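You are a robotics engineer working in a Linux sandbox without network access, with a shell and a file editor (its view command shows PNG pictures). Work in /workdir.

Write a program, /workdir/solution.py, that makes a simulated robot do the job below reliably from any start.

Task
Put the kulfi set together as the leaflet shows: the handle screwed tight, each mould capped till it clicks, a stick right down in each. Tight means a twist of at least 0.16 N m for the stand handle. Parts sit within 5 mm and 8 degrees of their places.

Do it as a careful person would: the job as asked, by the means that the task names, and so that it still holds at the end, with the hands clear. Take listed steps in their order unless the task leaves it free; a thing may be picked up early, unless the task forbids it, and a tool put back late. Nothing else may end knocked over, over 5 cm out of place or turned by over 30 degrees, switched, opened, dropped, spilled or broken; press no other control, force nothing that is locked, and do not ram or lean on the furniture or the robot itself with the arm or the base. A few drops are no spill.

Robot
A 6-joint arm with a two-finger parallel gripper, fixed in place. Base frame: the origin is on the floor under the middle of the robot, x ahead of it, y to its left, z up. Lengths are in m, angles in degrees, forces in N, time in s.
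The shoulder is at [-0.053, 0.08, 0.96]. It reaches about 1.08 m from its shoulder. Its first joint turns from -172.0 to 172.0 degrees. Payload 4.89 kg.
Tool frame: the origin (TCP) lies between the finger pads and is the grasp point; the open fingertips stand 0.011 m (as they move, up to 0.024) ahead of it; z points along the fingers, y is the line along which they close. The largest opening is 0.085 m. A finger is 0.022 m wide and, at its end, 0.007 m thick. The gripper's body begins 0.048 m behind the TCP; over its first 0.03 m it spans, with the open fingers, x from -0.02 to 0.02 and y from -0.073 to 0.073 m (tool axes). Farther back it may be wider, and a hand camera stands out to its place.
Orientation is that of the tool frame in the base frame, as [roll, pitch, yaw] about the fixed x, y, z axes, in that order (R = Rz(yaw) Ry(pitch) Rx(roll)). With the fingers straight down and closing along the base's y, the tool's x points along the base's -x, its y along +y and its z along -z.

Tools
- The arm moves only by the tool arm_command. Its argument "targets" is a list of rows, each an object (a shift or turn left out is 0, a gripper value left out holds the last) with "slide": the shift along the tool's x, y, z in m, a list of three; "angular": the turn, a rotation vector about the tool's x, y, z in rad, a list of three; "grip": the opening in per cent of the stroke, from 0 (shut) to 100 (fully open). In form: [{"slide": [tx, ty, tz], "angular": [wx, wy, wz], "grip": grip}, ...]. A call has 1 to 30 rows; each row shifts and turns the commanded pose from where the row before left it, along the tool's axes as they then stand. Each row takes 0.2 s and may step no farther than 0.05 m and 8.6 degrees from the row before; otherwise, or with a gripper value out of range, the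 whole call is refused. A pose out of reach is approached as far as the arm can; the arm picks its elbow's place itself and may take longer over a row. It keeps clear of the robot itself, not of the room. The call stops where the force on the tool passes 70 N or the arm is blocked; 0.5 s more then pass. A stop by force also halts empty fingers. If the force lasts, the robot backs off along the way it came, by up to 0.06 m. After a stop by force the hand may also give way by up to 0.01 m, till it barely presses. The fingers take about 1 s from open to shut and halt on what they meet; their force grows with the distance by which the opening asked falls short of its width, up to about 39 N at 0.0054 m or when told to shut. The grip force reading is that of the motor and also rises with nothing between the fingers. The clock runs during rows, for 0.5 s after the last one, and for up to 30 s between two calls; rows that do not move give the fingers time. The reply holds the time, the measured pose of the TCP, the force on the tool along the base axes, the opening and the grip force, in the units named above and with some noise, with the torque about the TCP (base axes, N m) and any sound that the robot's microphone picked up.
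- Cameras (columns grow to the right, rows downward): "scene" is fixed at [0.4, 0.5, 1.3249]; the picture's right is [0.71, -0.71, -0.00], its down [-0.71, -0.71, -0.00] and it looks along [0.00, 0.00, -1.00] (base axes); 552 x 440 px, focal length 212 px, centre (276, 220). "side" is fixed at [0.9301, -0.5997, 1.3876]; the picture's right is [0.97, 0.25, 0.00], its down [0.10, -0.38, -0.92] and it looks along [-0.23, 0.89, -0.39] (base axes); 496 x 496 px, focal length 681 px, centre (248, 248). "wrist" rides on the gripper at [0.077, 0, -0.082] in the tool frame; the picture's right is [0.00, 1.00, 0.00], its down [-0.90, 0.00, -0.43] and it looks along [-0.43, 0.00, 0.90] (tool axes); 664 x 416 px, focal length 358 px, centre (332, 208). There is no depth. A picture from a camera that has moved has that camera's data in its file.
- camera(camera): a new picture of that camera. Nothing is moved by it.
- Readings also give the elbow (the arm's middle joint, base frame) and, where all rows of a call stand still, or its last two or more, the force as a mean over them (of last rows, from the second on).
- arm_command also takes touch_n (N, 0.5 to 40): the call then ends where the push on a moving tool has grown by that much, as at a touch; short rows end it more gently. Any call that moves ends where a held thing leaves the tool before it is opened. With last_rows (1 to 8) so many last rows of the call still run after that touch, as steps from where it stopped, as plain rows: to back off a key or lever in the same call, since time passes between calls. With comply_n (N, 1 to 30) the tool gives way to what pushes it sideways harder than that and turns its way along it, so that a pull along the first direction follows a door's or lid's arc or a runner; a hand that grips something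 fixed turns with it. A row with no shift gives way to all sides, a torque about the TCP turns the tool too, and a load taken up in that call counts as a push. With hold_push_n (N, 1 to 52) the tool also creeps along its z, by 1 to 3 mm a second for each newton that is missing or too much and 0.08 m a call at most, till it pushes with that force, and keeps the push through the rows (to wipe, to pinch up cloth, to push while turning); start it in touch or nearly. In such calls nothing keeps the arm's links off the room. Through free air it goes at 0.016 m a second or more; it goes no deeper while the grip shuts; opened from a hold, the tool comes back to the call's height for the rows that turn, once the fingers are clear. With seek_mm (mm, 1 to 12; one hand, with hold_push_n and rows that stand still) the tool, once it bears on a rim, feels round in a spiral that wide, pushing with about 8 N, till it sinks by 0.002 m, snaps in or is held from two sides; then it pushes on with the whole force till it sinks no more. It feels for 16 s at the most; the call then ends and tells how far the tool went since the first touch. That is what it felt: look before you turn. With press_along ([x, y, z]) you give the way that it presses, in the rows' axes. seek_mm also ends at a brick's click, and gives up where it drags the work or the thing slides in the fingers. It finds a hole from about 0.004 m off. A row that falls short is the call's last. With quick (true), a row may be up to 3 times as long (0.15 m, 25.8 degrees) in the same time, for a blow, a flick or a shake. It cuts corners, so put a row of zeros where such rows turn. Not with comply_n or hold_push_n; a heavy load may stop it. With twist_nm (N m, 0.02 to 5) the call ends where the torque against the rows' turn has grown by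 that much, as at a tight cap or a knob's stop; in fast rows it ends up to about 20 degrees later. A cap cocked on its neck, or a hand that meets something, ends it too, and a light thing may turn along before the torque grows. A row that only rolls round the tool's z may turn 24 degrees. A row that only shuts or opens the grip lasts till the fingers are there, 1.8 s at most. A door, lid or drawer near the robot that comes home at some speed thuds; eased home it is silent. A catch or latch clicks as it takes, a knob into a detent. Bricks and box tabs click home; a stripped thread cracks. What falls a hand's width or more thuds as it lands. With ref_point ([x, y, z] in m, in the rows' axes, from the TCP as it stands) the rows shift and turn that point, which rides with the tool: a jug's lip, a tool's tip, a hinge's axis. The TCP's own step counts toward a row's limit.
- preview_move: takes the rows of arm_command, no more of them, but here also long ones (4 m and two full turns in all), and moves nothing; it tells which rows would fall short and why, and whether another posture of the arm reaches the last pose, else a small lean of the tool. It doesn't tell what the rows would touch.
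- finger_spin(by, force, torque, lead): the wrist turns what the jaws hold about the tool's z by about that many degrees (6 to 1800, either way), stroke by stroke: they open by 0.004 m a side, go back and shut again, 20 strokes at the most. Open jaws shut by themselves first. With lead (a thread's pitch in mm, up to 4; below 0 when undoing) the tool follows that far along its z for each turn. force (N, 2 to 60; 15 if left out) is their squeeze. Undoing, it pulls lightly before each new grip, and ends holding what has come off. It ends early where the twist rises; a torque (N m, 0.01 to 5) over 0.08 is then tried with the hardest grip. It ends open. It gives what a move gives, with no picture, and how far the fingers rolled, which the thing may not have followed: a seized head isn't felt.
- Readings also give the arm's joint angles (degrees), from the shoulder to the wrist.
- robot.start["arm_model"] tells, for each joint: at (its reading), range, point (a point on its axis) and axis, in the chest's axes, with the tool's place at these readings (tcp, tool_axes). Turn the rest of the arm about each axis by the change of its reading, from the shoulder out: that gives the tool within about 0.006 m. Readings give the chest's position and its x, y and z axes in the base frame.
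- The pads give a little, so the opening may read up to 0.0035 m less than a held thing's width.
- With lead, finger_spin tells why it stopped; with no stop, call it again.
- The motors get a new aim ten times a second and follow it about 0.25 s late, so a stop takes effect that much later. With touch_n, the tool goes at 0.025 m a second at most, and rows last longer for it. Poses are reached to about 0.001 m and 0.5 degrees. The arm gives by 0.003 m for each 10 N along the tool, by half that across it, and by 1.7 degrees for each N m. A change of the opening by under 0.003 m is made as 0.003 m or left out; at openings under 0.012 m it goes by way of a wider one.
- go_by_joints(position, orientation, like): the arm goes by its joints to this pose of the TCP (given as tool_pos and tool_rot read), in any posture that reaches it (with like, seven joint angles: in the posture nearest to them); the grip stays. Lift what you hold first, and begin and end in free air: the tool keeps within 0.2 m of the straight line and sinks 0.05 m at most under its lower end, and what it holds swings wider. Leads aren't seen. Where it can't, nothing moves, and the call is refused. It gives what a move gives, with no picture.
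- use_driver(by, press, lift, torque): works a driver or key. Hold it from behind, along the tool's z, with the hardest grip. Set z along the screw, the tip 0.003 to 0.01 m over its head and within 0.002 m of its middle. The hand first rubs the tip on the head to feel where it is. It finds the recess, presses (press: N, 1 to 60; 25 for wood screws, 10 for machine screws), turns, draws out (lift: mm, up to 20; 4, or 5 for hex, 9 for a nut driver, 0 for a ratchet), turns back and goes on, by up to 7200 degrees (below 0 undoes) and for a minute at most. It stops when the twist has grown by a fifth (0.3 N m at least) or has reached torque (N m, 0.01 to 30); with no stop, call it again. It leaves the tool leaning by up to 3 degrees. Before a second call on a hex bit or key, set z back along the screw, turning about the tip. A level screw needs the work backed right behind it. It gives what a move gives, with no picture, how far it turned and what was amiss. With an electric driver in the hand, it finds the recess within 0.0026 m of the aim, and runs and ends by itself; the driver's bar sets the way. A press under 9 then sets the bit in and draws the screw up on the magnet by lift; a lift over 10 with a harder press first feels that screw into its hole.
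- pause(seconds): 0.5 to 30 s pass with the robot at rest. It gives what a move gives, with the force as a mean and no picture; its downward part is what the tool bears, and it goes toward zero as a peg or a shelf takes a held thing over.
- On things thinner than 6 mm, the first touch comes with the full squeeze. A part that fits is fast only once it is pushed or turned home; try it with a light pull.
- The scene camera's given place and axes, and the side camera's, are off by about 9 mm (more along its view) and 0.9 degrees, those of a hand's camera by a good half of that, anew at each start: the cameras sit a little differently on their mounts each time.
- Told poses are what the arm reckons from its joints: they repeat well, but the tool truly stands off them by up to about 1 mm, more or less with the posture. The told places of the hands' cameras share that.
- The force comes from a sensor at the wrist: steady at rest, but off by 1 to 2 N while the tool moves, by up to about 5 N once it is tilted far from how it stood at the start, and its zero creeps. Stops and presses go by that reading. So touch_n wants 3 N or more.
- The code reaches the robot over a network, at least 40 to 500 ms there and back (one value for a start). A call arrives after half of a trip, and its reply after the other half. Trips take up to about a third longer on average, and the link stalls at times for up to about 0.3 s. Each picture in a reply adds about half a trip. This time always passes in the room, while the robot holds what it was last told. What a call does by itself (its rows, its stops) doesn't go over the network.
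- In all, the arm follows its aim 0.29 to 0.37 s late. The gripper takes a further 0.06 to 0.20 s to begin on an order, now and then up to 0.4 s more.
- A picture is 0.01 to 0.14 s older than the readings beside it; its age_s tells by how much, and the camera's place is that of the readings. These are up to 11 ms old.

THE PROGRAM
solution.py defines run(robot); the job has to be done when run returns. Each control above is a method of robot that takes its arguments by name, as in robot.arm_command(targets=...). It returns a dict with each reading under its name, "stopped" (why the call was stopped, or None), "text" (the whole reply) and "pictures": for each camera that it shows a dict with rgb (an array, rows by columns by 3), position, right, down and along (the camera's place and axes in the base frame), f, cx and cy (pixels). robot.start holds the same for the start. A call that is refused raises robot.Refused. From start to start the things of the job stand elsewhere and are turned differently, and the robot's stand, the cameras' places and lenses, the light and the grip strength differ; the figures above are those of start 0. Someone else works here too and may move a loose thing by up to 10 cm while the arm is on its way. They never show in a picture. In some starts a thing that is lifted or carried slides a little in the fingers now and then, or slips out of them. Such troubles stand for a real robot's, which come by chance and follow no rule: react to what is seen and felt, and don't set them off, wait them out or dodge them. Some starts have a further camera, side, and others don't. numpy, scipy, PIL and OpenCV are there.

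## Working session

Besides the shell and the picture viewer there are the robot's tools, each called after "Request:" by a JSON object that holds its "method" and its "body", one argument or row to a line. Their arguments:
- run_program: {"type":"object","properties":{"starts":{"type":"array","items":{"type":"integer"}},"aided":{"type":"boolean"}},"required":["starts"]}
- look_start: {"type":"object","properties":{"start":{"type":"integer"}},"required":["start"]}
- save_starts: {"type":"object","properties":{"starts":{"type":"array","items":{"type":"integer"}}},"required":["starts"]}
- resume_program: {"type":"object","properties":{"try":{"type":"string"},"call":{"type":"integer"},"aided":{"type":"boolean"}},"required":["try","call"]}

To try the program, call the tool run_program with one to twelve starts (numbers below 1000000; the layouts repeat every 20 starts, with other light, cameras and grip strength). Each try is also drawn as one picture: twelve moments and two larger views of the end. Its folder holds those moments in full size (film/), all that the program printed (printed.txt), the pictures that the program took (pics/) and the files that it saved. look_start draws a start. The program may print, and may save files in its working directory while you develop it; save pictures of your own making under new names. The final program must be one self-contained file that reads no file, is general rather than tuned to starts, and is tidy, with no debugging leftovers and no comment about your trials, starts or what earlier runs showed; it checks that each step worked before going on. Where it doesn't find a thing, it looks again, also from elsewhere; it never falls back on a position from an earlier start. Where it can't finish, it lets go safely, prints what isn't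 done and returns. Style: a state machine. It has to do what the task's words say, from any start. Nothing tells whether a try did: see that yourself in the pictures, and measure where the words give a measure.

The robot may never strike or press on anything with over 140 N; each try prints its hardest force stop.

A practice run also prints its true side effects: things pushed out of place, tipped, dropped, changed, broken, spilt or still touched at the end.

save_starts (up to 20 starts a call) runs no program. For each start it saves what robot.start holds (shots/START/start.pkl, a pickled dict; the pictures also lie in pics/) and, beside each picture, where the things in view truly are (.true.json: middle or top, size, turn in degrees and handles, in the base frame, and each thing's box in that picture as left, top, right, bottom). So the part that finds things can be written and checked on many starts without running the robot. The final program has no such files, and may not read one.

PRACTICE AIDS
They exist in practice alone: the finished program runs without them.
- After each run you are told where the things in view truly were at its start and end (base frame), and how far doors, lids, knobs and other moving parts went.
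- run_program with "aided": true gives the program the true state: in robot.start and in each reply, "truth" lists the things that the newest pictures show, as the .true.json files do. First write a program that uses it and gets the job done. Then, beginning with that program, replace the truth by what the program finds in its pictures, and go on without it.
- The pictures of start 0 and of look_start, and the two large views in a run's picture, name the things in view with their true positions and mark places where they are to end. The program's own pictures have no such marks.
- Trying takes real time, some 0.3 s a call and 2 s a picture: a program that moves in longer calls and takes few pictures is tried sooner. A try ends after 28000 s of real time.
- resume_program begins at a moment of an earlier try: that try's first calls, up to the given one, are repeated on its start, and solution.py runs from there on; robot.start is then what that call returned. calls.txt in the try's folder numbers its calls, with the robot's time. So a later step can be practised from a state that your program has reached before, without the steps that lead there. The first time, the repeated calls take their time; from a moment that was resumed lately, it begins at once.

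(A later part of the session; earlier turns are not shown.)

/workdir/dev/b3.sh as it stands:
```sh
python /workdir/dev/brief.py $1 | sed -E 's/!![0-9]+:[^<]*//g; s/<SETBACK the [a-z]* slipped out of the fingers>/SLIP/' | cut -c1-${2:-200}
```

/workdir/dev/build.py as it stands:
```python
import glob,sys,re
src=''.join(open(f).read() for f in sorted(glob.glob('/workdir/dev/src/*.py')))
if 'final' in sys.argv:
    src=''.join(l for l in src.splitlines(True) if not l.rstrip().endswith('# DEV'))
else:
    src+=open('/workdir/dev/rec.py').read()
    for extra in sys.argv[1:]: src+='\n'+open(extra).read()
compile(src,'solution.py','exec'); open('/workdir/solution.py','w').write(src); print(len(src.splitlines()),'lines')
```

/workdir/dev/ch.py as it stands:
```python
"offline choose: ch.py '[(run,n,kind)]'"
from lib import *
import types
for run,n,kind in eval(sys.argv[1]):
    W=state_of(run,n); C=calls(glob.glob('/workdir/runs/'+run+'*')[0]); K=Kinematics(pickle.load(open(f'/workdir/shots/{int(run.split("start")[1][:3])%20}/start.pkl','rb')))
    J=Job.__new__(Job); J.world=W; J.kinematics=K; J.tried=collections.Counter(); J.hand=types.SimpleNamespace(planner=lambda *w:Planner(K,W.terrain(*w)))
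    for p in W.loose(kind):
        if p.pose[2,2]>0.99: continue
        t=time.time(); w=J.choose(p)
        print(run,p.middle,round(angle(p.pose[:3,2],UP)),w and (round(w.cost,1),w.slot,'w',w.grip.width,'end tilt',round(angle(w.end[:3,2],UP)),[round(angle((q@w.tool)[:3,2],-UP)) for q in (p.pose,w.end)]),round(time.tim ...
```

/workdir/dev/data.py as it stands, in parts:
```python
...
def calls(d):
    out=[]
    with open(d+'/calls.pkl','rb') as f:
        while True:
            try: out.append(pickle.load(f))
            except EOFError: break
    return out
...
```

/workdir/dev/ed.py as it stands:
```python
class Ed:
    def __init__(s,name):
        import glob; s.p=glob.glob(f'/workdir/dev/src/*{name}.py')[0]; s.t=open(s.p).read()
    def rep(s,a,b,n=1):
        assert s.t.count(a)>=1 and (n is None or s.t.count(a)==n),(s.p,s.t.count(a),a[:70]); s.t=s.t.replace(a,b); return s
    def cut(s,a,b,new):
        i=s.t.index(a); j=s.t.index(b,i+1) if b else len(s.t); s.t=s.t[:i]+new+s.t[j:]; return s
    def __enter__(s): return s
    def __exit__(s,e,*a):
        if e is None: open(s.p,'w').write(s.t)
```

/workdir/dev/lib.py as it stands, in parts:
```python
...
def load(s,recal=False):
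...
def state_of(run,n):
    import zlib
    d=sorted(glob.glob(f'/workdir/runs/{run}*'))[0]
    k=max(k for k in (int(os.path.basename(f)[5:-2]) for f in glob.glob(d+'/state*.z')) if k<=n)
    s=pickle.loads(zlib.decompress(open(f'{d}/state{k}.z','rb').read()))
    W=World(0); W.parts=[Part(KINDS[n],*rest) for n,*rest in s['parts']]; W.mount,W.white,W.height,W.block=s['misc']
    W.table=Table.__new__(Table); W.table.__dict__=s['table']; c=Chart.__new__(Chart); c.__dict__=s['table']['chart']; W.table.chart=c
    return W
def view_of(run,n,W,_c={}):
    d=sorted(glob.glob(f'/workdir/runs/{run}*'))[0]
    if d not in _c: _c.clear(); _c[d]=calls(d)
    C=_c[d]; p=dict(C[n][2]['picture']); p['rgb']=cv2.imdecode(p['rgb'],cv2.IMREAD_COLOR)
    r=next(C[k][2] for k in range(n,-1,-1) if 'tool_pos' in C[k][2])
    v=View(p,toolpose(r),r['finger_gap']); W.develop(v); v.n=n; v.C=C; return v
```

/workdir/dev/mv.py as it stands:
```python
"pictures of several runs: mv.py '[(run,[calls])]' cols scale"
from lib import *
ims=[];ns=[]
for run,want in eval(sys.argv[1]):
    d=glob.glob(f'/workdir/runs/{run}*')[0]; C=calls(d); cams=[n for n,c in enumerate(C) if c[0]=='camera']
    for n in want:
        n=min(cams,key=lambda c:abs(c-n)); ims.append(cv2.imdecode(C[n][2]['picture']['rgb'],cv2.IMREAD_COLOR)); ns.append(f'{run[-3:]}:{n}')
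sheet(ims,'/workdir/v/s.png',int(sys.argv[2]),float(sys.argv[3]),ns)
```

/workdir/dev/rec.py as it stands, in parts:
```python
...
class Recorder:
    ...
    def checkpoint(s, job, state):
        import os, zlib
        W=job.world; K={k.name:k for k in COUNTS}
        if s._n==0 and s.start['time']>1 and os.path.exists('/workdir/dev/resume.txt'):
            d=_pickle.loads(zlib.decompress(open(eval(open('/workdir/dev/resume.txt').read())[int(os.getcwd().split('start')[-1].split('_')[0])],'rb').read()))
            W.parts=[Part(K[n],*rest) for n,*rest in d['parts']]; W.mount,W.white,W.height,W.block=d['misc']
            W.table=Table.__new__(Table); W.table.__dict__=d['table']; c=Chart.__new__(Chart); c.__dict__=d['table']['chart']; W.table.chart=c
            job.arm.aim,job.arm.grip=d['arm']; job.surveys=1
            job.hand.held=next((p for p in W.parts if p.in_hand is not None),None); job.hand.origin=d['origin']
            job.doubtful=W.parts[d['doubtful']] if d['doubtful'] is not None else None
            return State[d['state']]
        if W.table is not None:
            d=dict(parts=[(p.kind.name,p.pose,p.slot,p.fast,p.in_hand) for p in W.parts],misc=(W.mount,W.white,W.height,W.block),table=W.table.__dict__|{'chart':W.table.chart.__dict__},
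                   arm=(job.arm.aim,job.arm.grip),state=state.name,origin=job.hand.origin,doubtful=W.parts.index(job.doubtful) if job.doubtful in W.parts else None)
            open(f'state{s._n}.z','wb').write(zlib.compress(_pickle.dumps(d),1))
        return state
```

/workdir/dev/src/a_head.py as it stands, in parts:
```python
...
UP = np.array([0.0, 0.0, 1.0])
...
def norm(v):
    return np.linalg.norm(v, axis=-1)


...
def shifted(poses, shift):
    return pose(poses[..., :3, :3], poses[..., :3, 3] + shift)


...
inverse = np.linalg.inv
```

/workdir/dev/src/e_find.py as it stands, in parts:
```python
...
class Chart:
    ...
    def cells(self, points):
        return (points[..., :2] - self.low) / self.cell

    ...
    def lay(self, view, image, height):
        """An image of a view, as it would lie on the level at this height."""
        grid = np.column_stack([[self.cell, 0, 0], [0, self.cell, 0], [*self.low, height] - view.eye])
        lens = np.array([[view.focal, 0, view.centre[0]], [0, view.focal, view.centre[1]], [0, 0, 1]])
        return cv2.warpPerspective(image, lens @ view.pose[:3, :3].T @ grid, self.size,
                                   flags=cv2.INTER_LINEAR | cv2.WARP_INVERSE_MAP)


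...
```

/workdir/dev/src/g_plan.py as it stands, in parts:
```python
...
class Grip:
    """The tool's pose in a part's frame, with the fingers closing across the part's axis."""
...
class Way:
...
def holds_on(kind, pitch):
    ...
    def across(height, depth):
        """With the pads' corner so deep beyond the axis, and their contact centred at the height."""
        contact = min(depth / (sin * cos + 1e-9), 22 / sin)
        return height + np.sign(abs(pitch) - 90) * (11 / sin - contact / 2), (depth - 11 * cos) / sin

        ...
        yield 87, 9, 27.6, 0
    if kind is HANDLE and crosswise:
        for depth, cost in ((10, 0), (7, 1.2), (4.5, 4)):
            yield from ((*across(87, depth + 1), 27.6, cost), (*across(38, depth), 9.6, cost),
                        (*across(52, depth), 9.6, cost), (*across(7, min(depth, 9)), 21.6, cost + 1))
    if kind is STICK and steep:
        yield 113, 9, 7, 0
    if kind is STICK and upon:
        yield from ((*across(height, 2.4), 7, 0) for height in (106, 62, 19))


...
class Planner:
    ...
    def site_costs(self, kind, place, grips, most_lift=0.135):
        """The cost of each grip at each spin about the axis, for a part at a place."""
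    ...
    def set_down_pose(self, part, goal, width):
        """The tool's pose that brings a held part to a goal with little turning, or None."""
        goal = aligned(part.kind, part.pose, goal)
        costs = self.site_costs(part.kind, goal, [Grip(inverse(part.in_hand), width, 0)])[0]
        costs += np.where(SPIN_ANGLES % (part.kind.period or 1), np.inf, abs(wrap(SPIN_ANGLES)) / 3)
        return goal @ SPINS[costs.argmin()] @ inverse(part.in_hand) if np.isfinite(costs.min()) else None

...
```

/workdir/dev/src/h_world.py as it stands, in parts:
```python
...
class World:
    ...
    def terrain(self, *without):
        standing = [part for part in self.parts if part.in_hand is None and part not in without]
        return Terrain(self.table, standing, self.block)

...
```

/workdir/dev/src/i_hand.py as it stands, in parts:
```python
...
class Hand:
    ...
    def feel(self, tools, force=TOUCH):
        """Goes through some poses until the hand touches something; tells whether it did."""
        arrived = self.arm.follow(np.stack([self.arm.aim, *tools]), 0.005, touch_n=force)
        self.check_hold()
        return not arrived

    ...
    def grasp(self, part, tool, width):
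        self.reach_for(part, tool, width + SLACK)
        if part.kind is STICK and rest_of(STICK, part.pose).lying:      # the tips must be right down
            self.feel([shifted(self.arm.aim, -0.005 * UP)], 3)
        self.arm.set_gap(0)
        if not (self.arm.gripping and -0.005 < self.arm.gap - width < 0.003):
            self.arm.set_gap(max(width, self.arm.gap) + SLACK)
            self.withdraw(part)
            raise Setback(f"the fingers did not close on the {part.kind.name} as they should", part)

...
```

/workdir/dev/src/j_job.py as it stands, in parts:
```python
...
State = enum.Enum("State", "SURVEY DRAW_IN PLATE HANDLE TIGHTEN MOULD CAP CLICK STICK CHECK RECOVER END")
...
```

```bash
cd /workdir/dev; export OMP_NUM_THREADS=1 OPENBLAS_NUM_THREADS=1; sh b3.sh 023; sh b3.sh 024; grep -n "can't be set down" -B22 /workdir/runs/024_start205/log.txt | cut -c1-210
```

```text
== 023_start202
0 STICK c1.5 s2 w7 p20 t20>20 st63 st66 <DROP stick 0.67 0.093> SLIP
12 RECOVER st18 st11/3 [stick 1:11]
20 STICK c1.5 s2 w7 p20 t20>20 st64 st61 H78 ca61 L-0.2 st58
36 STICK c1.8 s3 w7 p20 t20>20 st55 st59 <DROP stick 0.92 0.12> SLIP
47 RECOVER st50/2 st15/2 st22 [stick 1:16]
55 STICK c1.6 s3 w7 p15 t15>15 st48 st46 H77 ca61 L0.5 st64
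71 STICK c1.4 s1 w7 p15 t15>15 st53 st54 <DROP stick 0.66 0.121> SLIP
82 RECOVER [stick 1:16]
91 STICK c1.5 s1 w7 p20 t20>20 st52 st57 H67 ca66 L0.4 st61
108 STICK c0.9 s4 w7 p5 t5>5 st51 st55 <DROP stick 1.08 0.129> SLIP
121 RECOVER st21/3 [stick 1:28@90,4]
128 STICK st75 c8.2 sN w7 p90 t1>0 st69 st74 H68/2mm <SETBACK the stick can't be set down as it is held>
146 RECOVER H68
162 STICK st72 c1.2 s4 w7 p10 t10>10 st55 st58 H72 ca62 L0.6 st61
182 STICK st74 c0.8 s0 w7 p0 t0>0 st59 st56 <DROP stick 1.16 0.127> SLIP
199 RECOVER st10/3 [stick 1:34@90]
207 STICK st74 c8.2 sN w7 p95 t5>5 st73 st76 H75 <SETBACK the stick can't be set down as it is held>
225 RECOVER H77
239 STICK st71 st76 c3.5 s5 w7 p65 t25>65 st79/2 st80 H66 ca63 L-1.5 st64
265 STICK st72 <SETBACK no grip on the stick was found>
271 RECOVER st24/3 [stick 1:27@90]
278 STICK st71 <SETBACK no grip on the stick was found>
282 RECOVER st26/3 [stick 1:26@90,12@89]
289 STICK st69 c8.2 sN w7 p90 t0>0 st70 st74 H67 <SETBACK the stick can't be set down as it is held> H69
== 024_start205
0 STICK c1.2 s2 w7 p10 t10>10 st52 st50 <DROP stick 0.44 0.07> SLIP
12 RECOVER st8/2 [stick 1:12]
20 STICK c1.2 s2 w7 p10 t10>10 st49 st51 H69 ca56 L0.6 st61
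36 STICK c1.2 s1 w7 p10 t10>10 st53 st55 <DROP stick 0.4 0.071> SLIP
47 RECOVER pl41 st7/2 [stick 1:14]
56 STICK c1.3 s1 w7 p15 t15>15 st44 st46 H66 ca56/3 L0.4 st59
72 STICK c0.8 s3 w7 p5 t5>5 st60 st63 <DROP stick 0.34 0.063> SLIP
83 RECOVER [stick 1:15]
91 STICK c0.8 s3 w7 p0 t3>0 st50 st50 H72 ca57 L1.1 st61
107 STICK c0.8 s0 w7 p0 t0>0 st42 st51 <DROP stick 0.3 0.063> SLIP
118 RECOVER pl35/2 [stick 1:13]
126 STICK c0.8 s0 w7 p5 t3>5 st42 st47 H62 ca53 L0.6 st59
142 STICK c0.8 s4 w7 p0 t0>0 st53 st51 <DROP stick 1.22 0.128> SLIP
155 RECOVER st14/3 [stick 1:35@90]
162 STICK st74 c8.1 sN w7 p80 t10>10 st78 st71 H78 <SETBACK the stick can't be set down as it is held>
180 RECOVER H76
195 STICK st74 c0.8 s4 w7 p5 t5>5 st54 st53 H58 ca56 L-0.2 st63
215 STICK st72 c4.2 s5 w7 p65 t25>65 st71/2 st65 <DROP stick 0.84 0.183> SLIP
232 RECOVER pl39 [stick 1:]
240 SURVEY
292-166 arm_command 2  [0.182, 0.7181, 0.8902] j6 -59.6 F [-0.1, -0.2, 0.3] Mz 0.02 g 0.0 36.3 t 983.2  
293-167 camera 
294-   # refit stick None 2 0.7353666349250767 [ 0.047  0.05  -0.067] [-0.009  0.04  -0.   ]
295-   # way stick [0.185 0.715 0.765] cost 8.06708534947477 slot None width 0.007 pitch 80.00000000000001 tilts [10.092926831254458, 9.999999999999975]
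296-168 arm_command 15  [0.2185, 0.7287, 0.8904] j6 48.0 F [-0.3, 0.1, 0.2] Mz 0.01 g 0.0 36.5 t 991.7  
297-169 arm_command 1  [0.2184, 0.7287, 0.8904] j6 48.0 F [-0.3, 0.2, 0.2] Mz 0.0 g 0.0161 0.0 t 993.1  
298-170 arm_command 3  [0.2177, 0.7283, 0.8325] j6 48.0 F [0.2, 0.1, 0.6] Mz 0.03 g 0.0161 0.0 t 994.5  
299-171 camera 
300-   # refit stick None 1 0.7819798509830483 [-0.749 -0.467 -0.394] [-0.02  -0.322 -0.   ]
301-172 arm_command 11 {'touch_n': 4} [0.2248, 0.7303, 0.7878] j6 47.5 F [0.0, 0.0, 0.6] Mz 0.06 g 0.0161 0.1 t 997.7  
302-   # reached stick [ 0.305 -0.387 -0.18 ]
303-173 camera 
304-   # refit stick None 1 0.7115657888282609 [-0.028  0.041 -0.091] [-0.043 -0.041  0.   ]
305-174 arm_command 3 {'touch_n': 3} [0.2246, 0.7304, 0.7858] j6 47.5 F [0.3, 0.5, 1.5] Mz 0.03 g 0.0161 0.1 t 999.3 stopped in row 3: the force on the tool changed by as much as was asked; the commanded pose n
306-175 arm_command 1  [0.2246, 0.7303, 0.7859] j6 47.5 F [-0.1, 0.4, 1.1] Mz 0.03 g 0.0066 44.0 t 1000.7  
307-176 arm_command 3  [0.2246, 0.7303, 0.8056] j6 47.5 F [0.2, -0.2, -0.1] Mz 0.0 g 0.0066 44.3 t 1002.1  
308-177 arm_command 2  [0.2247, 0.7305, 0.8315] j6 47.5 F [0.1, -0.1, 0.2] Mz -0.01 g 0.0066 44.1 t 1003.4  
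309-178 arm_command 4  [0.2536, 0.7397, 0.8309] j6 21.2 F [-0.2, -0.2, -0.1] Mz 0.03 g 0.0066 44.4 t 1005.0  
310-179 arm_command 2  [0.2536, 0.7397, 0.8167] j6 21.3 F [-0.2, 0.1, 0.3] Mz 0.03 g 0.0066 43.7 t 1006.2  
311-180 camera 
312-   # held stick [0.759 0.777 0.775 0.797] [-0.065  0.367  0.204] [ 0.455  0.082 -0.067]
313-   # offer [0. 0. 0.]
314:   # SETBACK the stick can't be set down as it is held
```

```bash
cd /workdir/dev; export OMP_NUM_THREADS=1 OPENBLAS_NUM_THREADS=1; python - <<'E'
from ed import *
with Ed('plan') as e:
    e.rep("across(height, 2.4)","across(height, 1.4)")
    e.rep('''        costs = self.site_costs(part.kind, goal, [Grip(inverse(part.in_hand), width, 0)])[0]
''','''        near = shifted(goal, 0.003 * UP)        # the last of the way is made by touch
        costs = self.site_costs(part.kind, near, [Grip(inverse(part.in_hand), width, 0)])[0]
''')
with Ed('hand') as e:
    e.rep("self.feel([shifted(self.arm.aim, -0.005 * UP)], 3)","self.feel([shifted(self.arm.aim, -0.006 * UP)], 3)")
s=open('rec.py').read()
s=s.replace("            return State[d['state']]","            s.start=_pickle.load(open(f\"/workdir/shots/{int(os.getcwd().split('start')[-1].split('_')[0])%20}/start.pkl\",'rb'))\n            return State[d['state']]")
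open('rec.py','w').write(s)
E
python ch.py "[('023_start202',266,STICK),('023_start202',279,STICK)]"; echo "dict(drops=dict(cap=6,plate=1),patience=4,f=(0.2,1.2),stop='STICK')" > drops.txt; python build.py x3.py
```

```text
023_start202 [0.321 0.717 0.763] 90 (np.float64(8.2), None, 'w', 0.007, 'end tilt', 90, [0, 0]) 5
023_start202 [0.321 0.717 0.764] 90 (np.float64(8.2), None, 'w', 0.007, 'end tilt', 90, [0, 0]) 6
2047 lines
```

Request:
{"method": "run_program", "body": {
  "starts": [304,308,311,315,317],
  "aided": true
}}

```text
start 304: the program ran to its end; ended at 1015 s after 488 calls; force stops 0; side effects: none; picture: runs/025_start304/film.png
truly, at the start (base frame, m): kulfi stand middle [0.385, 0.591, 0.796], turned 13.0 degrees; mould plate middle [0.167, 0.881, 0.787], turned -80.0 degrees; kulfi mould middle [0.544, 0.287, 0.805], turned -48.0 degrees; bamboo stick middle [0.154, 0.669, 0.83], turned -46.0 degrees; kulfi mould middle [0.598, 0.335, 0.805], turned -48.0 degrees; bamboo stick middle [0.183, 0.696, 0.83], turned -46.0 degrees; kulfi mould middle [0.661, 0.403, 0.805], turned -27.0 degrees; bamboo stick middle [0.212, 0.724, 0.83], turned -46.0 degrees; kulfi mould middle [0.567, 0.225, 0.805], turned -28.0 degrees; bamboo stick middle [0.181, 0.641, 0.83], turned -46.0 degrees; kulfi mould middle [0.741, 0.26, 0.777], turned -122.0 degrees; bamboo stick middle [0.21, 0.669, 0.83], turned -46.0 degrees; kulfi mould middle [0.732, 0.331, 0.805], turned 59.0 degrees; bamboo stick middle [0.239, 0.696, 0.83], turned -46.0 degrees; stand handle middle [0.282, 0.764, 0.818], turned -46.0 degrees; mould cap middle [0.445, 0.397, 0.779], turned -48.0 degrees
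truly, at the end (base frame, m): kulfi stand middle [0.385, 0.591, 0.796], turned 13.0 degrees; mould plate middle [0.385, 0.591, 0.811], turned -107.0 degrees; kulfi mould middle [0.341, 0.638, 0.804], turned 58.0 degrees; bamboo stick middle [0.154, 0.669, 0.83], turned -46.0 degrees; kulfi mould middle [0.405, 0.652, 0.804], turned -37.0 degrees; bamboo stick middle [0.183, 0.696, 0.83], turned -46.0 degrees; kulfi mould middle [0.449, 0.605, 0.804], turned 104.0 degrees; bamboo stick middle [0.212, 0.724, 0.83], turned -46.0 degrees; kulfi mould middle [0.428, 0.543, 0.805], turned 41.0 degrees; bamboo stick middle [0.181, 0.641, 0.83], turned -46.0 degrees; kulfi mould middle [0.32, 0.575, 0.804], turned -28.0 degrees; bamboo stick middle [0.21, 0.669, 0.83], turned -46.0 degrees; kulfi mould middle [0.366, 0.527, 0.804], turned 45.0 degrees; bamboo stick middle [0.239, 0.696, 0.83], turned -46.0 degrees; stand handle middle [0.385, 0.591, 0.87], turned -68.0 degrees; mould cap middle [0.341, 0.638, 0.845], turned 22.0 degrees
plate: the plate slipped out of the fingers
handle: the handle slipped out of the fingers
cap: the cap slipped out of the fingers
cap: the cap slipped out of the fingers
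cap: the cap slipped out of the fingers
cap: the cap slipped out of the fingers
cap: the cap slipped out of the fingers
cap: the cap slipped out of the fingers
cap: the cap slipped out of the fingers
Not done: stick

start 308: the program ran to its end; ended at 1229 s after 600 calls; force stops 0; side effects: none; picture: runs/025_start308/film.png
truly, at the start (base frame, m): kulfi stand middle [0.51, 0.789, 0.796], turned -23.0 degrees; mould plate middle [0.095, 0.976, 0.782], turned 148.0 degrees; kulfi mould middle [0.651, 0.444, 0.805], turned -50.0 degrees; bamboo stick middle [0.246, 0.824, 0.83], turned -36.0 degrees; kulfi mould middle [0.706, 0.49, 0.805], turned -50.0 degrees; bamboo stick middle [0.27, 0.857, 0.83], turned -36.0 degrees; kulfi mould middle [0.773, 0.517, 0.805], turned 0.0 degrees; bamboo stick middle [0.293, 0.889, 0.83], turned -36.0 degrees; kulfi mould middle [0.683, 0.36, 0.805], turned -111.0 degrees; bamboo stick middle [0.277, 0.802, 0.83], turned -36.0 degrees; kulfi mould middle [0.756, 0.419, 0.805], turned -71.0 degrees; bamboo stick middle [0.301, 0.834, 0.83], turned -36.0 degrees; kulfi mould middle [0.819, 0.469, 0.805], turned 34.0 degrees; bamboo stick middle [0.324, 0.867, 0.83], turned -36.0 degrees; stand handle middle [0.307, 0.942, 0.781], turned -151.0 degrees; mould cap middle [0.556, 0.559, 0.779], turned -50.0 degrees
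truly, at the end (base frame, m): kulfi stand middle [0.489, 0.75, 0.796], turned -24.0 degrees; mould plate middle [0.49, 0.75, 0.811], turned 36.0 degrees; kulfi mould middle [0.496, 0.683, 0.804], turned -20.0 degrees; bamboo stick middle [0.246, 0.824, 0.83], turned -36.0 degrees; kulfi mould middle [0.483, 0.815, 0.804], turned -20.0 degrees; bamboo stick middle [0.27, 0.857, 0.83], turned -36.0 degrees; kulfi mould middle [0.428, 0.776, 0.804], turned 33.0 degrees; bamboo stick middle [0.293, 0.889, 0.83], turned -36.0 degrees; kulfi mould middle [0.436, 0.711, 0.804], turned -87.0 degrees; bamboo stick middle [0.277, 0.802, 0.83], turned -36.0 degrees; kulfi mould middle [0.549, 0.722, 0.804], turned -78.0 degrees; bamboo stick middle [0.301, 0.834, 0.83], turned -36.0 degrees; kulfi mould middle [0.543, 0.789, 0.804], turned 70.0 degrees; bamboo stick middle [0.324, 0.867, 0.83], turned -36.0 degrees; stand handle middle [0.489, 0.75, 0.87], turned -66.0 degrees; mould cap middle [0.483, 0.815, 0.845], turned -20.0 degrees
plate: the plate slipped out of the fingers
cap: the cap slipped out of the fingers
cap: the cap slipped out of the fingers
cap: the cap slipped out of the fingers
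cap: the cap slipped out of the fingers
cap: the cap slipped out of the fingers
cap: the cap slipped out of the fingers
Not done: stick

start 311: the program ran to its end; ended at 984 s after 474 calls; force stops 0; side effects: none; picture: runs/025_start311/film.png
truly, at the start (base frame, m): kulfi stand middle [0.52, 0.577, 0.796], turned 60.0 degrees; mould plate middle [0.228, 0.815, 0.787], turned -50.0 degrees; kulfi mould middle [0.669, 0.251, 0.805], turned -44.0 degrees; bamboo stick middle [0.234, 0.646, 0.83], turned -44.0 degrees; kulfi mould middle [0.728, 0.31, 0.805], turned 153.0 degrees; bamboo stick middle [0.261, 0.674, 0.83], turned -44.0 degrees; kulfi mould middle [0.768, 0.355, 0.805], turned -44.0 degrees; bamboo stick middle [0.289, 0.703, 0.83], turned -44.0 degrees; kulfi mould middle [0.722, 0.2, 0.805], turned -44.0 degrees; bamboo stick middle [0.261, 0.619, 0.83], turned -44.0 degrees; kulfi mould middle [0.772, 0.252, 0.805], turned -44.0 degrees; bamboo stick middle [0.289, 0.648, 0.83], turned -44.0 degrees; kulfi mould middle [0.895, 0.271, 0.776], turned 40.0 degrees; bamboo stick middle [0.316, 0.677, 0.83], turned -44.0 degrees; stand handle middle [0.343, 0.719, 0.781], turned -32.0 degrees; mould cap middle [0.562, 0.353, 0.779], turned -44.0 degrees
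truly, at the end (base frame, m): kulfi stand middle [0.521, 0.576, 0.796], turned 60.0 degrees; mould plate middle [0.521, 0.576, 0.811], turned -59.0 degrees; kulfi mould middle [0.588, 0.578, 0.804], turned 91.0 degrees; bamboo stick middle [0.234, 0.646, 0.83], turned -44.0 degrees; kulfi mould middle [0.488, 0.517, 0.804], turned 24.0 degrees; bamboo stick middle [0.261, 0.674, 0.83], turned -44.0 degrees; kulfi mould middle [0.552, 0.633, 0.804], turned -49.0 degrees; bamboo stick middle [0.289, 0.703, 0.83], turned -44.0 degrees; kulfi mould middle [0.554, 0.519, 0.804], turned 12.0 degrees; bamboo stick middle [0.261, 0.619, 0.83], turned -44.0 degrees; kulfi mould middle [0.487, 0.633, 0.804], turned 5.0 degrees; bamboo stick middle [0.289, 0.648, 0.83], turned -44.0 degrees; kulfi mould middle [0.455, 0.575, 0.804], turned -15.0 degrees; bamboo stick middle [0.316, 0.677, 0.83], turned -44.0 degrees; stand handle middle [0.521, 0.576, 0.87], turned -122.0 degrees; mould cap middle [0.487, 0.633, 0.845], turned 5.0 degrees
plate: the plate slipped out of the fingers
mould: the mould is not where it was
cap: the cap slipped out of the fingers
cap: the cap slipped out of the fingers
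cap: the cap slipped out of the fingers
cap: the cap slipped out of the fingers
cap: the cap slipped out of the fingers
cap: the cap slipped out of the fingers
Not done: stick

start 315: the program ran to its end; ended at 1292 s after 592 calls; force stops 0; side effects: kulfi cap0 on the floor; picture: runs/025_start315/film.png
truly, at the start (base frame, m): kulfi stand middle [0.57, 0.613, 0.796], turned 46.0 degrees; mould plate middle [0.263, 0.935, 0.785], turned -138.0 degrees; kulfi mould middle [0.733, 0.308, 0.805], turned -48.0 degrees; bamboo stick middle [0.33, 0.734, 0.83], turned -46.0 degrees; kulfi mould middle [0.787, 0.356, 0.805], turned -48.0 degrees; bamboo stick middle [0.358, 0.762, 0.83], turned -46.0 degrees; kulfi mould middle [0.859, 0.433, 0.805], turned 143.0 degrees; bamboo stick middle [0.387, 0.79, 0.83], turned -46.0 degrees; kulfi mould middle [0.79, 0.222, 0.805], turned -176.0 degrees; bamboo stick middle [0.356, 0.707, 0.83], turned -46.0 degrees; kulfi mould middle [0.871, 0.306, 0.805], turned 17.0 degrees; bamboo stick middle [0.385, 0.735, 0.83], turned -46.0 degrees; kulfi mould middle [0.968, 0.377, 0.776], turned -84.0 degrees; bamboo stick middle [0.413, 0.763, 0.83], turned -46.0 degrees; stand handle middle [0.485, 0.783, 0.776], turned -8.0 degrees; mould cap middle [0.599, 0.391, 0.777], turned 139.0 degrees
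truly, at the end (base frame, m): kulfi stand middle [0.57, 0.614, 0.796], turned 45.0 degrees; mould plate middle [0.57, 0.613, 0.811], turned -135.0 degrees; kulfi mould middle [0.633, 0.597, 0.804], turned -16.0 degrees; bamboo stick middle [0.33, 0.734, 0.83], turned -46.0 degrees; kulfi mould middle [0.616, 0.66, 0.804], turned -53.0 degrees; bamboo stick middle [0.358, 0.762, 0.83], turned -46.0 degrees; kulfi mould middle [0.553, 0.675, 0.804], turned 86.0 degrees; bamboo stick middle [0.387, 0.79, 0.83], turned -46.0 degrees; kulfi mould middle [0.524, 0.567, 0.804], turned -138.0 degrees; bamboo stick middle [0.356, 0.707, 0.83], turned -46.0 degrees; kulfi mould middle [0.505, 0.629, 0.804], turned 38.0 degrees; bamboo stick middle [0.385, 0.735, 0.83], turned -46.0 degrees; kulfi mould middle [0.586, 0.549, 0.805], turned -14.0 degrees; bamboo stick middle [0.413, 0.763, 0.83], turned -46.0 degrees; stand handle middle [0.57, 0.614, 0.87], turned 121.0 degrees; mould cap middle [0.691, -0.182, 0.011], turned 131.0 degrees
plate: the plate slipped out of the fingers
cap: the cap slipped out of the fingers
cap: the cap slipped out of the fingers
cap: the cap slipped out of the fingers
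cap: the cap slipped out of the fingers
cap: the cap slipped out of the fingers
Not done: cap, stick

start 317: the program ran to its end; ended at 1061 s after 490 calls; force stops 0; side effects: none; picture: runs/025_start317/film.png
truly, at the start (base frame, m): kulfi stand middle [0.54, 0.635, 0.796], turned 31.0 degrees; mould plate middle [0.267, 0.849, 0.787], turned -150.0 degrees; kulfi mould middle [0.656, 0.276, 0.805], turned -30.0 degrees; bamboo stick middle [0.301, 0.674, 0.83], turned -45.0 degrees; kulfi mould middle [0.725, 0.348, 0.805], turned 54.0 degrees; bamboo stick middle [0.329, 0.702, 0.83], turned -45.0 degrees; kulfi mould middle [0.805, 0.428, 0.805], turned 154.0 degrees; bamboo stick middle [0.357, 0.731, 0.83], turned -45.0 degrees; kulfi mould middle [0.771, 0.216, 0.797], turned -123.0 degrees; bamboo stick middle [0.328, 0.647, 0.83], turned -45.0 degrees; kulfi mould middle [0.797, 0.314, 0.805], turned 65.0 degrees; bamboo stick middle [0.356, 0.676, 0.83], turned -45.0 degrees; kulfi mould middle [0.872, 0.417, 0.776], turned 142.0 degrees; bamboo stick middle [0.384, 0.704, 0.83], turned -45.0 degrees; stand handle middle [0.455, 0.79, 0.778], turned 72.0 degrees; mould cap middle [0.575, 0.419, 0.779], turned 125.0 degrees
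truly, at the end (base frame, m): kulfi stand middle [0.54, 0.635, 0.796], turned 31.0 degrees; mould plate middle [0.54, 0.635, 0.811], turned -151.0 degrees; kulfi mould middle [0.482, 0.667, 0.804], turned -32.0 degrees; bamboo stick middle [0.286, 0.686, 0.831], turned -46.0 degrees; kulfi mould middle [0.539, 0.7, 0.804], turned 175.0 degrees; bamboo stick middle [0.316, 0.715, 0.831], turned -45.0 degrees; kulfi mould middle [0.596, 0.667, 0.804], turned -153.0 degrees; bamboo stick middle [0.345, 0.743, 0.831], turned -46.0 degrees; kulfi mould middle [0.482, 0.602, 0.804], turned -27.0 degrees; bamboo stick middle [0.314, 0.66, 0.831], turned -46.0 degrees; kulfi mould middle [0.597, 0.601, 0.804], turned 130.0 degrees; bamboo stick middle [0.343, 0.688, 0.831], turned -46.0 degrees; kulfi mould middle [0.537, 0.569, 0.804], turned -171.0 degrees; bamboo stick middle [0.37, 0.715, 0.831], turned -46.0 degrees; stand handle middle [0.54, 0.635, 0.87], turned -40.0 degrees; mould cap middle [0.597, 0.601, 0.845], turned 126.0 degrees
plate: the plate slipped out of the fingers
cap: the cap slipped out of the fingers
cap: the cap slipped out of the fingers
cap: the cap slipped out of the fingers
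cap: the cap slipped out of the fingers
cap: the cap slipped out of the fingers
cap: the cap slipped out of the fingers
Not done: stick
```

```bash
cd /workdir/dev; export OMP_NUM_THREADS=1 OPENBLAS_NUM_THREADS=1; sh b3.sh 025 230 | grep -E "==|SURVEY|RECOVER|sN|SETBACK|HANDLE|@|mm|dg|CLICK|L[2-9]" | sed -E 's/(RECOVER)( (mo|pl|ha|st)[0-9/]+)*/\1/' | cut -c1-190
```

```text
== 025_start304
0 SURVEY h0.7610 [stand 1:23] pl3/6 [plate 1:33] [handle 1:22] [mould 6:30,28,28,25,25,9@84] [cap 6:18,18,18,17,16,15] [stick 6:23,21,16,14,14,13]
59 RECOVER [plate 1:33]
88 HANDLE c0.8 s0 w28 p0 t0>0 ha54 ha56 SLIP
96 RECOVER [handle 1:19]
104 HANDLE c0.8 s0 w28 p5 t5>5 ha55 ha56 H62 pl70 L-0.3 ha60
133 MOULD mo54 c2.7 s4 w42 p50 t33>50 mo58 mo52 H57/2mm/3dg pl68 L0.1 mo68
170 MOULD c0.9 s1 w42 p5 t5>5 mo78 mo71 H81/2mm pl65 L0.5 mo82
217 MOULD c1.9 s5 w42 p30 t30>30 mo72 mo64 H71/5mm/6dg pl56 L0.6 mo82
245 RECOVER ca20/4 ca21/5 ca24/2 ca23/5 [cap 1:19]
282 RECOVER ca18/5 ca18/3 ca17/2 ca19/5 [cap 1:20]
320 RECOVER ca20/3 ca18/5 [cap 1:21]
361 RECOVER ca26/4 ca34/5 [cap 1:17]
370 CAP c0.9 s0 w16 p5 t4>5 ca72 ca66 H62 mo72 L2.3 snap26 ca58
401 RECOVER ca30 ca21 [cap 1:19]
419 RECOVER ca18/5 ca17/4 [cap 1:24]
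459 RECOVER [cap 1:22]
== 025_start308
0 SURVEY h0.7596 [stand 1:26] pl4/5 [plate 1:28] [handle 1:20@87] [mould 6:24,23,20,20,20,19] [cap 6:17,16,16,15,14,13] [stick 6:20,19,18,16,14,12]
83 RECOVER [plate 1:26]
116 HANDLE ha57/4 c19.8 sN w0 p120 t33>33 ha54 ha49 st56 st53 st52 st48 st52 st53 [handle 1:18@88]
140 HANDLE ha50 c8.1 sN w10 p105 t17>17 ha46 ha40 H45 L-0.1 pl63 st49 st47 ha15/2 [handle 1:16@88]
169 HANDLE ha49 c2.8 s0 w28 p45 t42>45 ha50/2 ha56/2 H56 pl73 L0.4 ha57
314 RECOVER ca17/3 ca19/5 ca25/4 ca26/3 [cap 1:23@177]
322 CAP ca64 c20.3 sN w49 p165 t14>19 ca57 ca54 H54 L-0.5 [cap 1:20@145]
352 CAP ca65 c12.1 sN w49 p85 t60>41 ca61 ca55 H54 L-0.2 [cap 1:15]
411 RECOVER ca18/6 ca20/3 ca20/4 ca25/2 [cap 1:20]
452 RECOVER ca23/3 [cap 1:18]
490 RECOVER ca26/3 [cap 1:21]
532 RECOVER ca19/2 ca27/4 [cap 1:18]
571 RECOVER [cap 1:16]
== 025_start311
0 SURVEY h0.7600 [stand 1:31] pl4/6 [plate 1:38] [handle 1:18@87] [mould 6:34,33,31,29,28,17@85] [cap 6:24,24,23,22,22,21] [stick 6:23,21,16,15,15,12]
57 RECOVER [plate 1:38]
81 HANDLE ha52 c4.1 s0 w10 p75 t22>75 ha56 ha51 H54 pl68 L6.7 L-0.4 ha55
158 MOULD c0.9 s0 w42 p5 t5>5 mo10/4 <SETBACK the mould is not where it was>
161 RECOVER [mould 1:20@85]
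251 RECOVER ca23/5 ca26/3 ca22/5 ca21/4 ca18/4 [cap 1:26]
290 RECOVER ca25/4 ca21/4 ca21/5 [cap 1:26]
327 RECOVER ca18/2 ca24/4 [cap 1:27]
367 RECOVER ca29 ca21/6 ca19/3 [cap 1:25]
407 RECOVER ca17/3 [cap 1:25]
445 RECOVER [cap 1:28]
== 025_start315
0 SURVEY h0.7598 [stand 1:17] pl4/2 [plate 1:21] [handle 1:9@94] [mould 6:10,10,9,8,7,5@83] [cap 6:14,13,12,11,10,8] [stick 6:17,13,13,10,9,6]
65 RECOVER [plate 1:24]
91 HANDLE ha41 c3.4 s0 w10 p50 t45>50 ha40 ha41 H49 pl66 L0.3 ha48
128 MOULD mo59/2 c10.7 sN w42 p115 t31>31 mo43 mo46 H52 L-1.0 pl61 ca61 ca55 ca60 ca57 mo16/3 mo41/6 mo17/2 mo13/2 mo13/3 mo15/2 [mould 1:10@84]
271 RECOVER ca19/4 ca19/4 ca36/6 ca21/4 ca19/2 ca18/4 [cap 1:15]
310 RECOVER ca19/4 ca16/6 ca19/4 ca19/5 [cap 1:13]
356 RECOVER ca21/3 ca17/4 ca19/4 [cap 1:]
394 RECOVER ca27 ca26/3 ca17/2 [cap 2:14]
435 RECOVER ca24/3 [cap 2:15]
461 SURVEY ca16/4 [cap 1:] [cap 1:]
521 SURVEY st40 ca15/4 [cap 1:] [cap 1:] [cap 1:]
== 025_start317
0 SURVEY h0.7615 [stand 1:23] pl3 [plate 1:30] [handle 1:12@82] [mould 6:22,19,18,16,15,3@85] [cap 6:15,15,14,14,13,12] [stick 6:20,17,15,14,13,13]
57 RECOVER [plate 1:32]
81 HANDLE ha43/4 c3.2 s0 w10 p65 t20>65 ha48 ha40 H41 pl60 L-1.0 ha53
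117 MOULD mo56 c9.2 sN w42 p95 t10>11 mo50 mo57 H60 L-0.8 pl61 ca61 ca60/2 ca63 ca56 mo15/2 mo21 mo16/2 mo12/2 mo12 mo14/3 [mould 1:5@84]
167 MOULD c1.2 s1 w42 p0 t0>0 mo76 mo71 H66/4mm/6dg pl63 L0.6 mo71
262 RECOVER ca20/5 ca18/4 ca30/2 ca18/3 ca17/4 [cap 1:15]
300 RECOVER ca17/5 ca31/4 ca17/4 ca20/4 [cap 1:16]
339 RECOVER ca20/6 ca24/3 ca21/5 [cap 1:18]
379 RECOVER ca27/2 ca15/3 [cap 1:16]
420 RECOVER ca22 ca20/6 [cap 1:15]
460 RECOVER [cap 1:16]
```

```bash
cd /workdir/dev; export OMP_NUM_THREADS=1 OPENBLAS_NUM_THREADS=1; cat > tt.py <<'E'
"when did things move: tt.py run name"
from lib import *
C=calls(glob.glob('/workdir/runs/'+sys.argv[1]+'*')[0]); seen=[]
for n,c in enumerate(C):
    for t in c[2].get('truth') or []:
        if sys.argv[2] in t['name'] and not any(norm(np.array(t['centre'])-s)<0.003 for s in seen):
            seen.append(np.array(t['centre'])); print(n,c[0],t['name'],t['centre'],t.get('size'))
E
python tt.py 025_start317 stick; python tt.py 025_start317 "kulfi mould" | head -9; sed -n '/^5[0-9] /p;/^6[0-4] /p' /workdir/runs/025_start317/log.txt | cut -c1-170; python mv.py "[('025_start317',[10,12,20,24,60,64])]" 3 0.9
```

```text
0 start bamboo stick [0.301, 0.674, 0.83] [0.007, 0.007, 0.125]
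0 start bamboo stick [0.329, 0.702, 0.83] [0.007, 0.007, 0.125]
0 start bamboo stick [0.357, 0.731, 0.83] [0.007, 0.007, 0.125]
0 start bamboo stick [0.328, 0.647, 0.83] [0.007, 0.007, 0.125]
0 start bamboo stick [0.356, 0.676, 0.83] [0.007, 0.007, 0.125]
0 start bamboo stick [0.384, 0.704, 0.83] [0.007, 0.007, 0.125]
52 arm_command bamboo stick [0.286, 0.686, 0.831] [0.007, 0.007, 0.125]
52 arm_command bamboo stick [0.315, 0.715, 0.831] [0.007, 0.007, 0.125]
52 arm_command bamboo stick [0.344, 0.743, 0.831] [0.007, 0.007, 0.125]
52 arm_command bamboo stick [0.313, 0.659, 0.831] [0.007, 0.007, 0.125]
52 arm_command bamboo stick [0.342, 0.687, 0.831] [0.007, 0.007, 0.125]
52 arm_command bamboo stick [0.37, 0.715, 0.831] [0.007, 0.007, 0.125]
0 start kulfi mould [0.656, 0.276, 0.805] [0.042, 0.042, 0.075]
0 start kulfi mould [0.725, 0.348, 0.805] [0.042, 0.042, 0.075]
0 start kulfi mould [0.805, 0.428, 0.805] [0.042, 0.042, 0.075]
0 start kulfi mould [0.771, 0.216, 0.797] [0.042, 0.042, 0.075]
0 start kulfi mould [0.797, 0.314, 0.805] [0.042, 0.042, 0.075]
0 start kulfi mould [0.872, 0.417, 0.776] [0.042, 0.042, 0.075]
131 arm_command kulfi mould [0.873, 0.418, 0.796] [0.042, 0.042, 0.075]
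132 arm_command kulfi mould [0.873, 0.417, 0.882] [0.042, 0.042, 0.075]
133 arm_command kulfi mould [0.484, 0.484, 0.882] [0.042, 0.042, 0.075]
50 arm_command 11 {'touch_n': 4} [0.2663, 0.8484, 0.8069] j6 13.1 F [0.3, -0.1, -0.5] Mz 0.0 g 0.0412 0.1 t 112.2  
51 camera 
52 arm_command 1  [0.2663, 0.8485, 0.8067] j6 13.1 F [0.3, 0.2, -0.3] Mz -0.01 g 0.0319 44.3 t 114.6  
53 arm_command 3  [0.2666, 0.8489, 0.8273] j6 13.1 F [0.3, -0.1, -1.2] Mz -0.02 g 0.0319 44.6 t 116.3  
54 arm_command 2  [0.2663, 0.8485, 0.8666] j6 13.1 F [0.0, 0.3, -1.7] Mz -0.01 g 0.0319 44.6 t 117.9  
55 arm_command 1  [0.2664, 0.8486, 0.8665] j6 13.1 F [0.0, 0.2, -1.1] Mz -0.01 g 0.0401 0.1 t 119.5  
56 pause 0 {'seconds': 1} [0.2663, 0.8486, 0.8665] j6 13.1 F [0.0, 0.3, -0.8] Mz -0.02 g 0.0401 0.0 t 121.2  
57 arm_command 1  [0.2664, 0.8486, 0.8665] j6 13.1 F [0.0, 0.2, -1.0] Mz -0.02 g 0.0 34.7 t 123.2  
58 arm_command 4  [0.267, 0.8481, 0.9626] j6 13.0 F [0.2, 0.1, -1.4] Mz -0.01 g 0.0 34.1 t 125.1  
59 arm_command 9  [0.2443, 0.8493, 0.9627] j6 71.3 F [0.9, 0.6, -0.6] Mz -0.01 g 0.0 34.4 t 127.9  
60 camera 
61 arm_command 10  [0.2577, 0.8282, 0.9628] j6 0.1 F [-0.1, -0.3, -0.3] Mz -0.01 g 0.0 34.0 t 131.5  
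62 camera 
63 arm_command 10  [0.2827, 0.8338, 0.963] j6 -71.4 F [-0.3, -0.5, -0.5] Mz -0.01 g 0.0 34.6 t 135.2  
64 camera 
```

View /workdir/v/s.png

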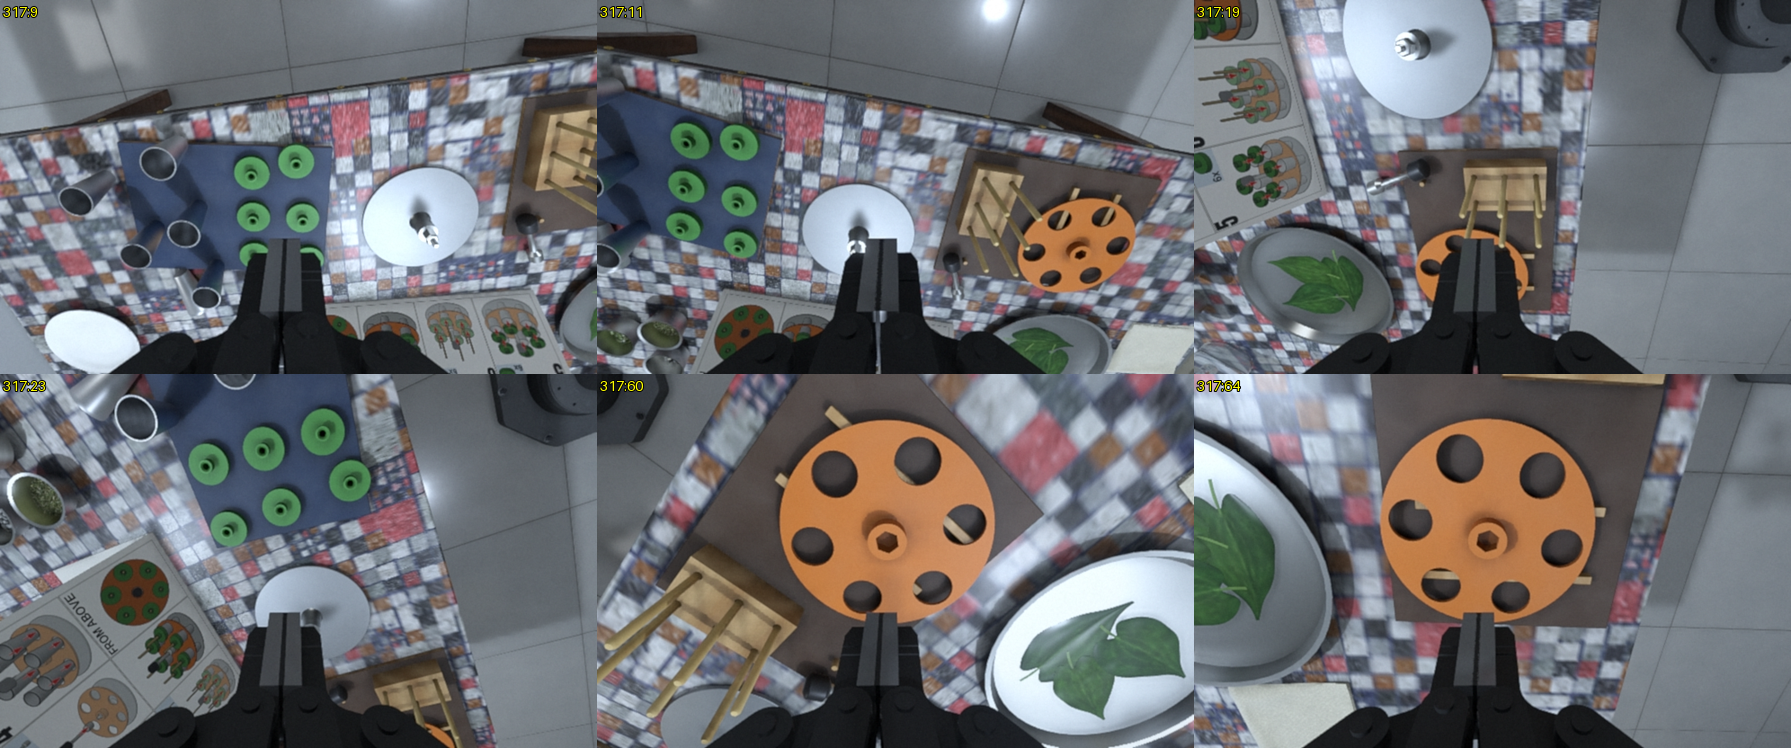

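```bash
cd /workdir/dev; export OMP_NUM_THREADS=1 OPENBLAS_NUM_THREADS=1; cat > t44.py <<'E'
from lib import *
ims=[]
for run,n in [('021_start310',282),('021_start312',422),('021_start303',300)]:
    W=state_of(run,n); T=W.terrain(); h=T.maps[0]
    im=np.zeros(h.shape+(3,),np.uint8); im[T.inland>0]=(60,60,60); im[T.bare>0]=(60,140,60); im[h>0]=np.c_[np.full((h>0).sum(),80),np.full((h>0).sum(),80),np.clip(100+h[h>0].astype(int),0,255)]
    V=[view_of(run,k,W) for k,c in enumerate(calls('/workdir/runs/'+run)[:40]) if c[0]=='camera']
    acc=0;cnt=1e-3
    for v in V:
        c=T.chart.lay(v,v.clear,W.height); acc=acc+c[...,None]*T.chart.lay(v,v.rgb,W.height); cnt=cnt+c
    ph=np.uint8(acc/cnt[...,None])
    c=T.chart.cells(np.array([0.4,-0.05,0])); A=np.array([[.8,0,-.8*c[0]],[0,.8,-.8*c[1]]])
    ims+= [cv2.warpAffine(x,A,(600,680))[::-1] for x in (im,ph[...,::-1].copy())]
cv2.imwrite('/workdir/v/s.png',np.vstack([np.hstack(ims[0::2]),np.hstack(ims[1::2])]))
E
python t44.py
```

```text
(no output)
```

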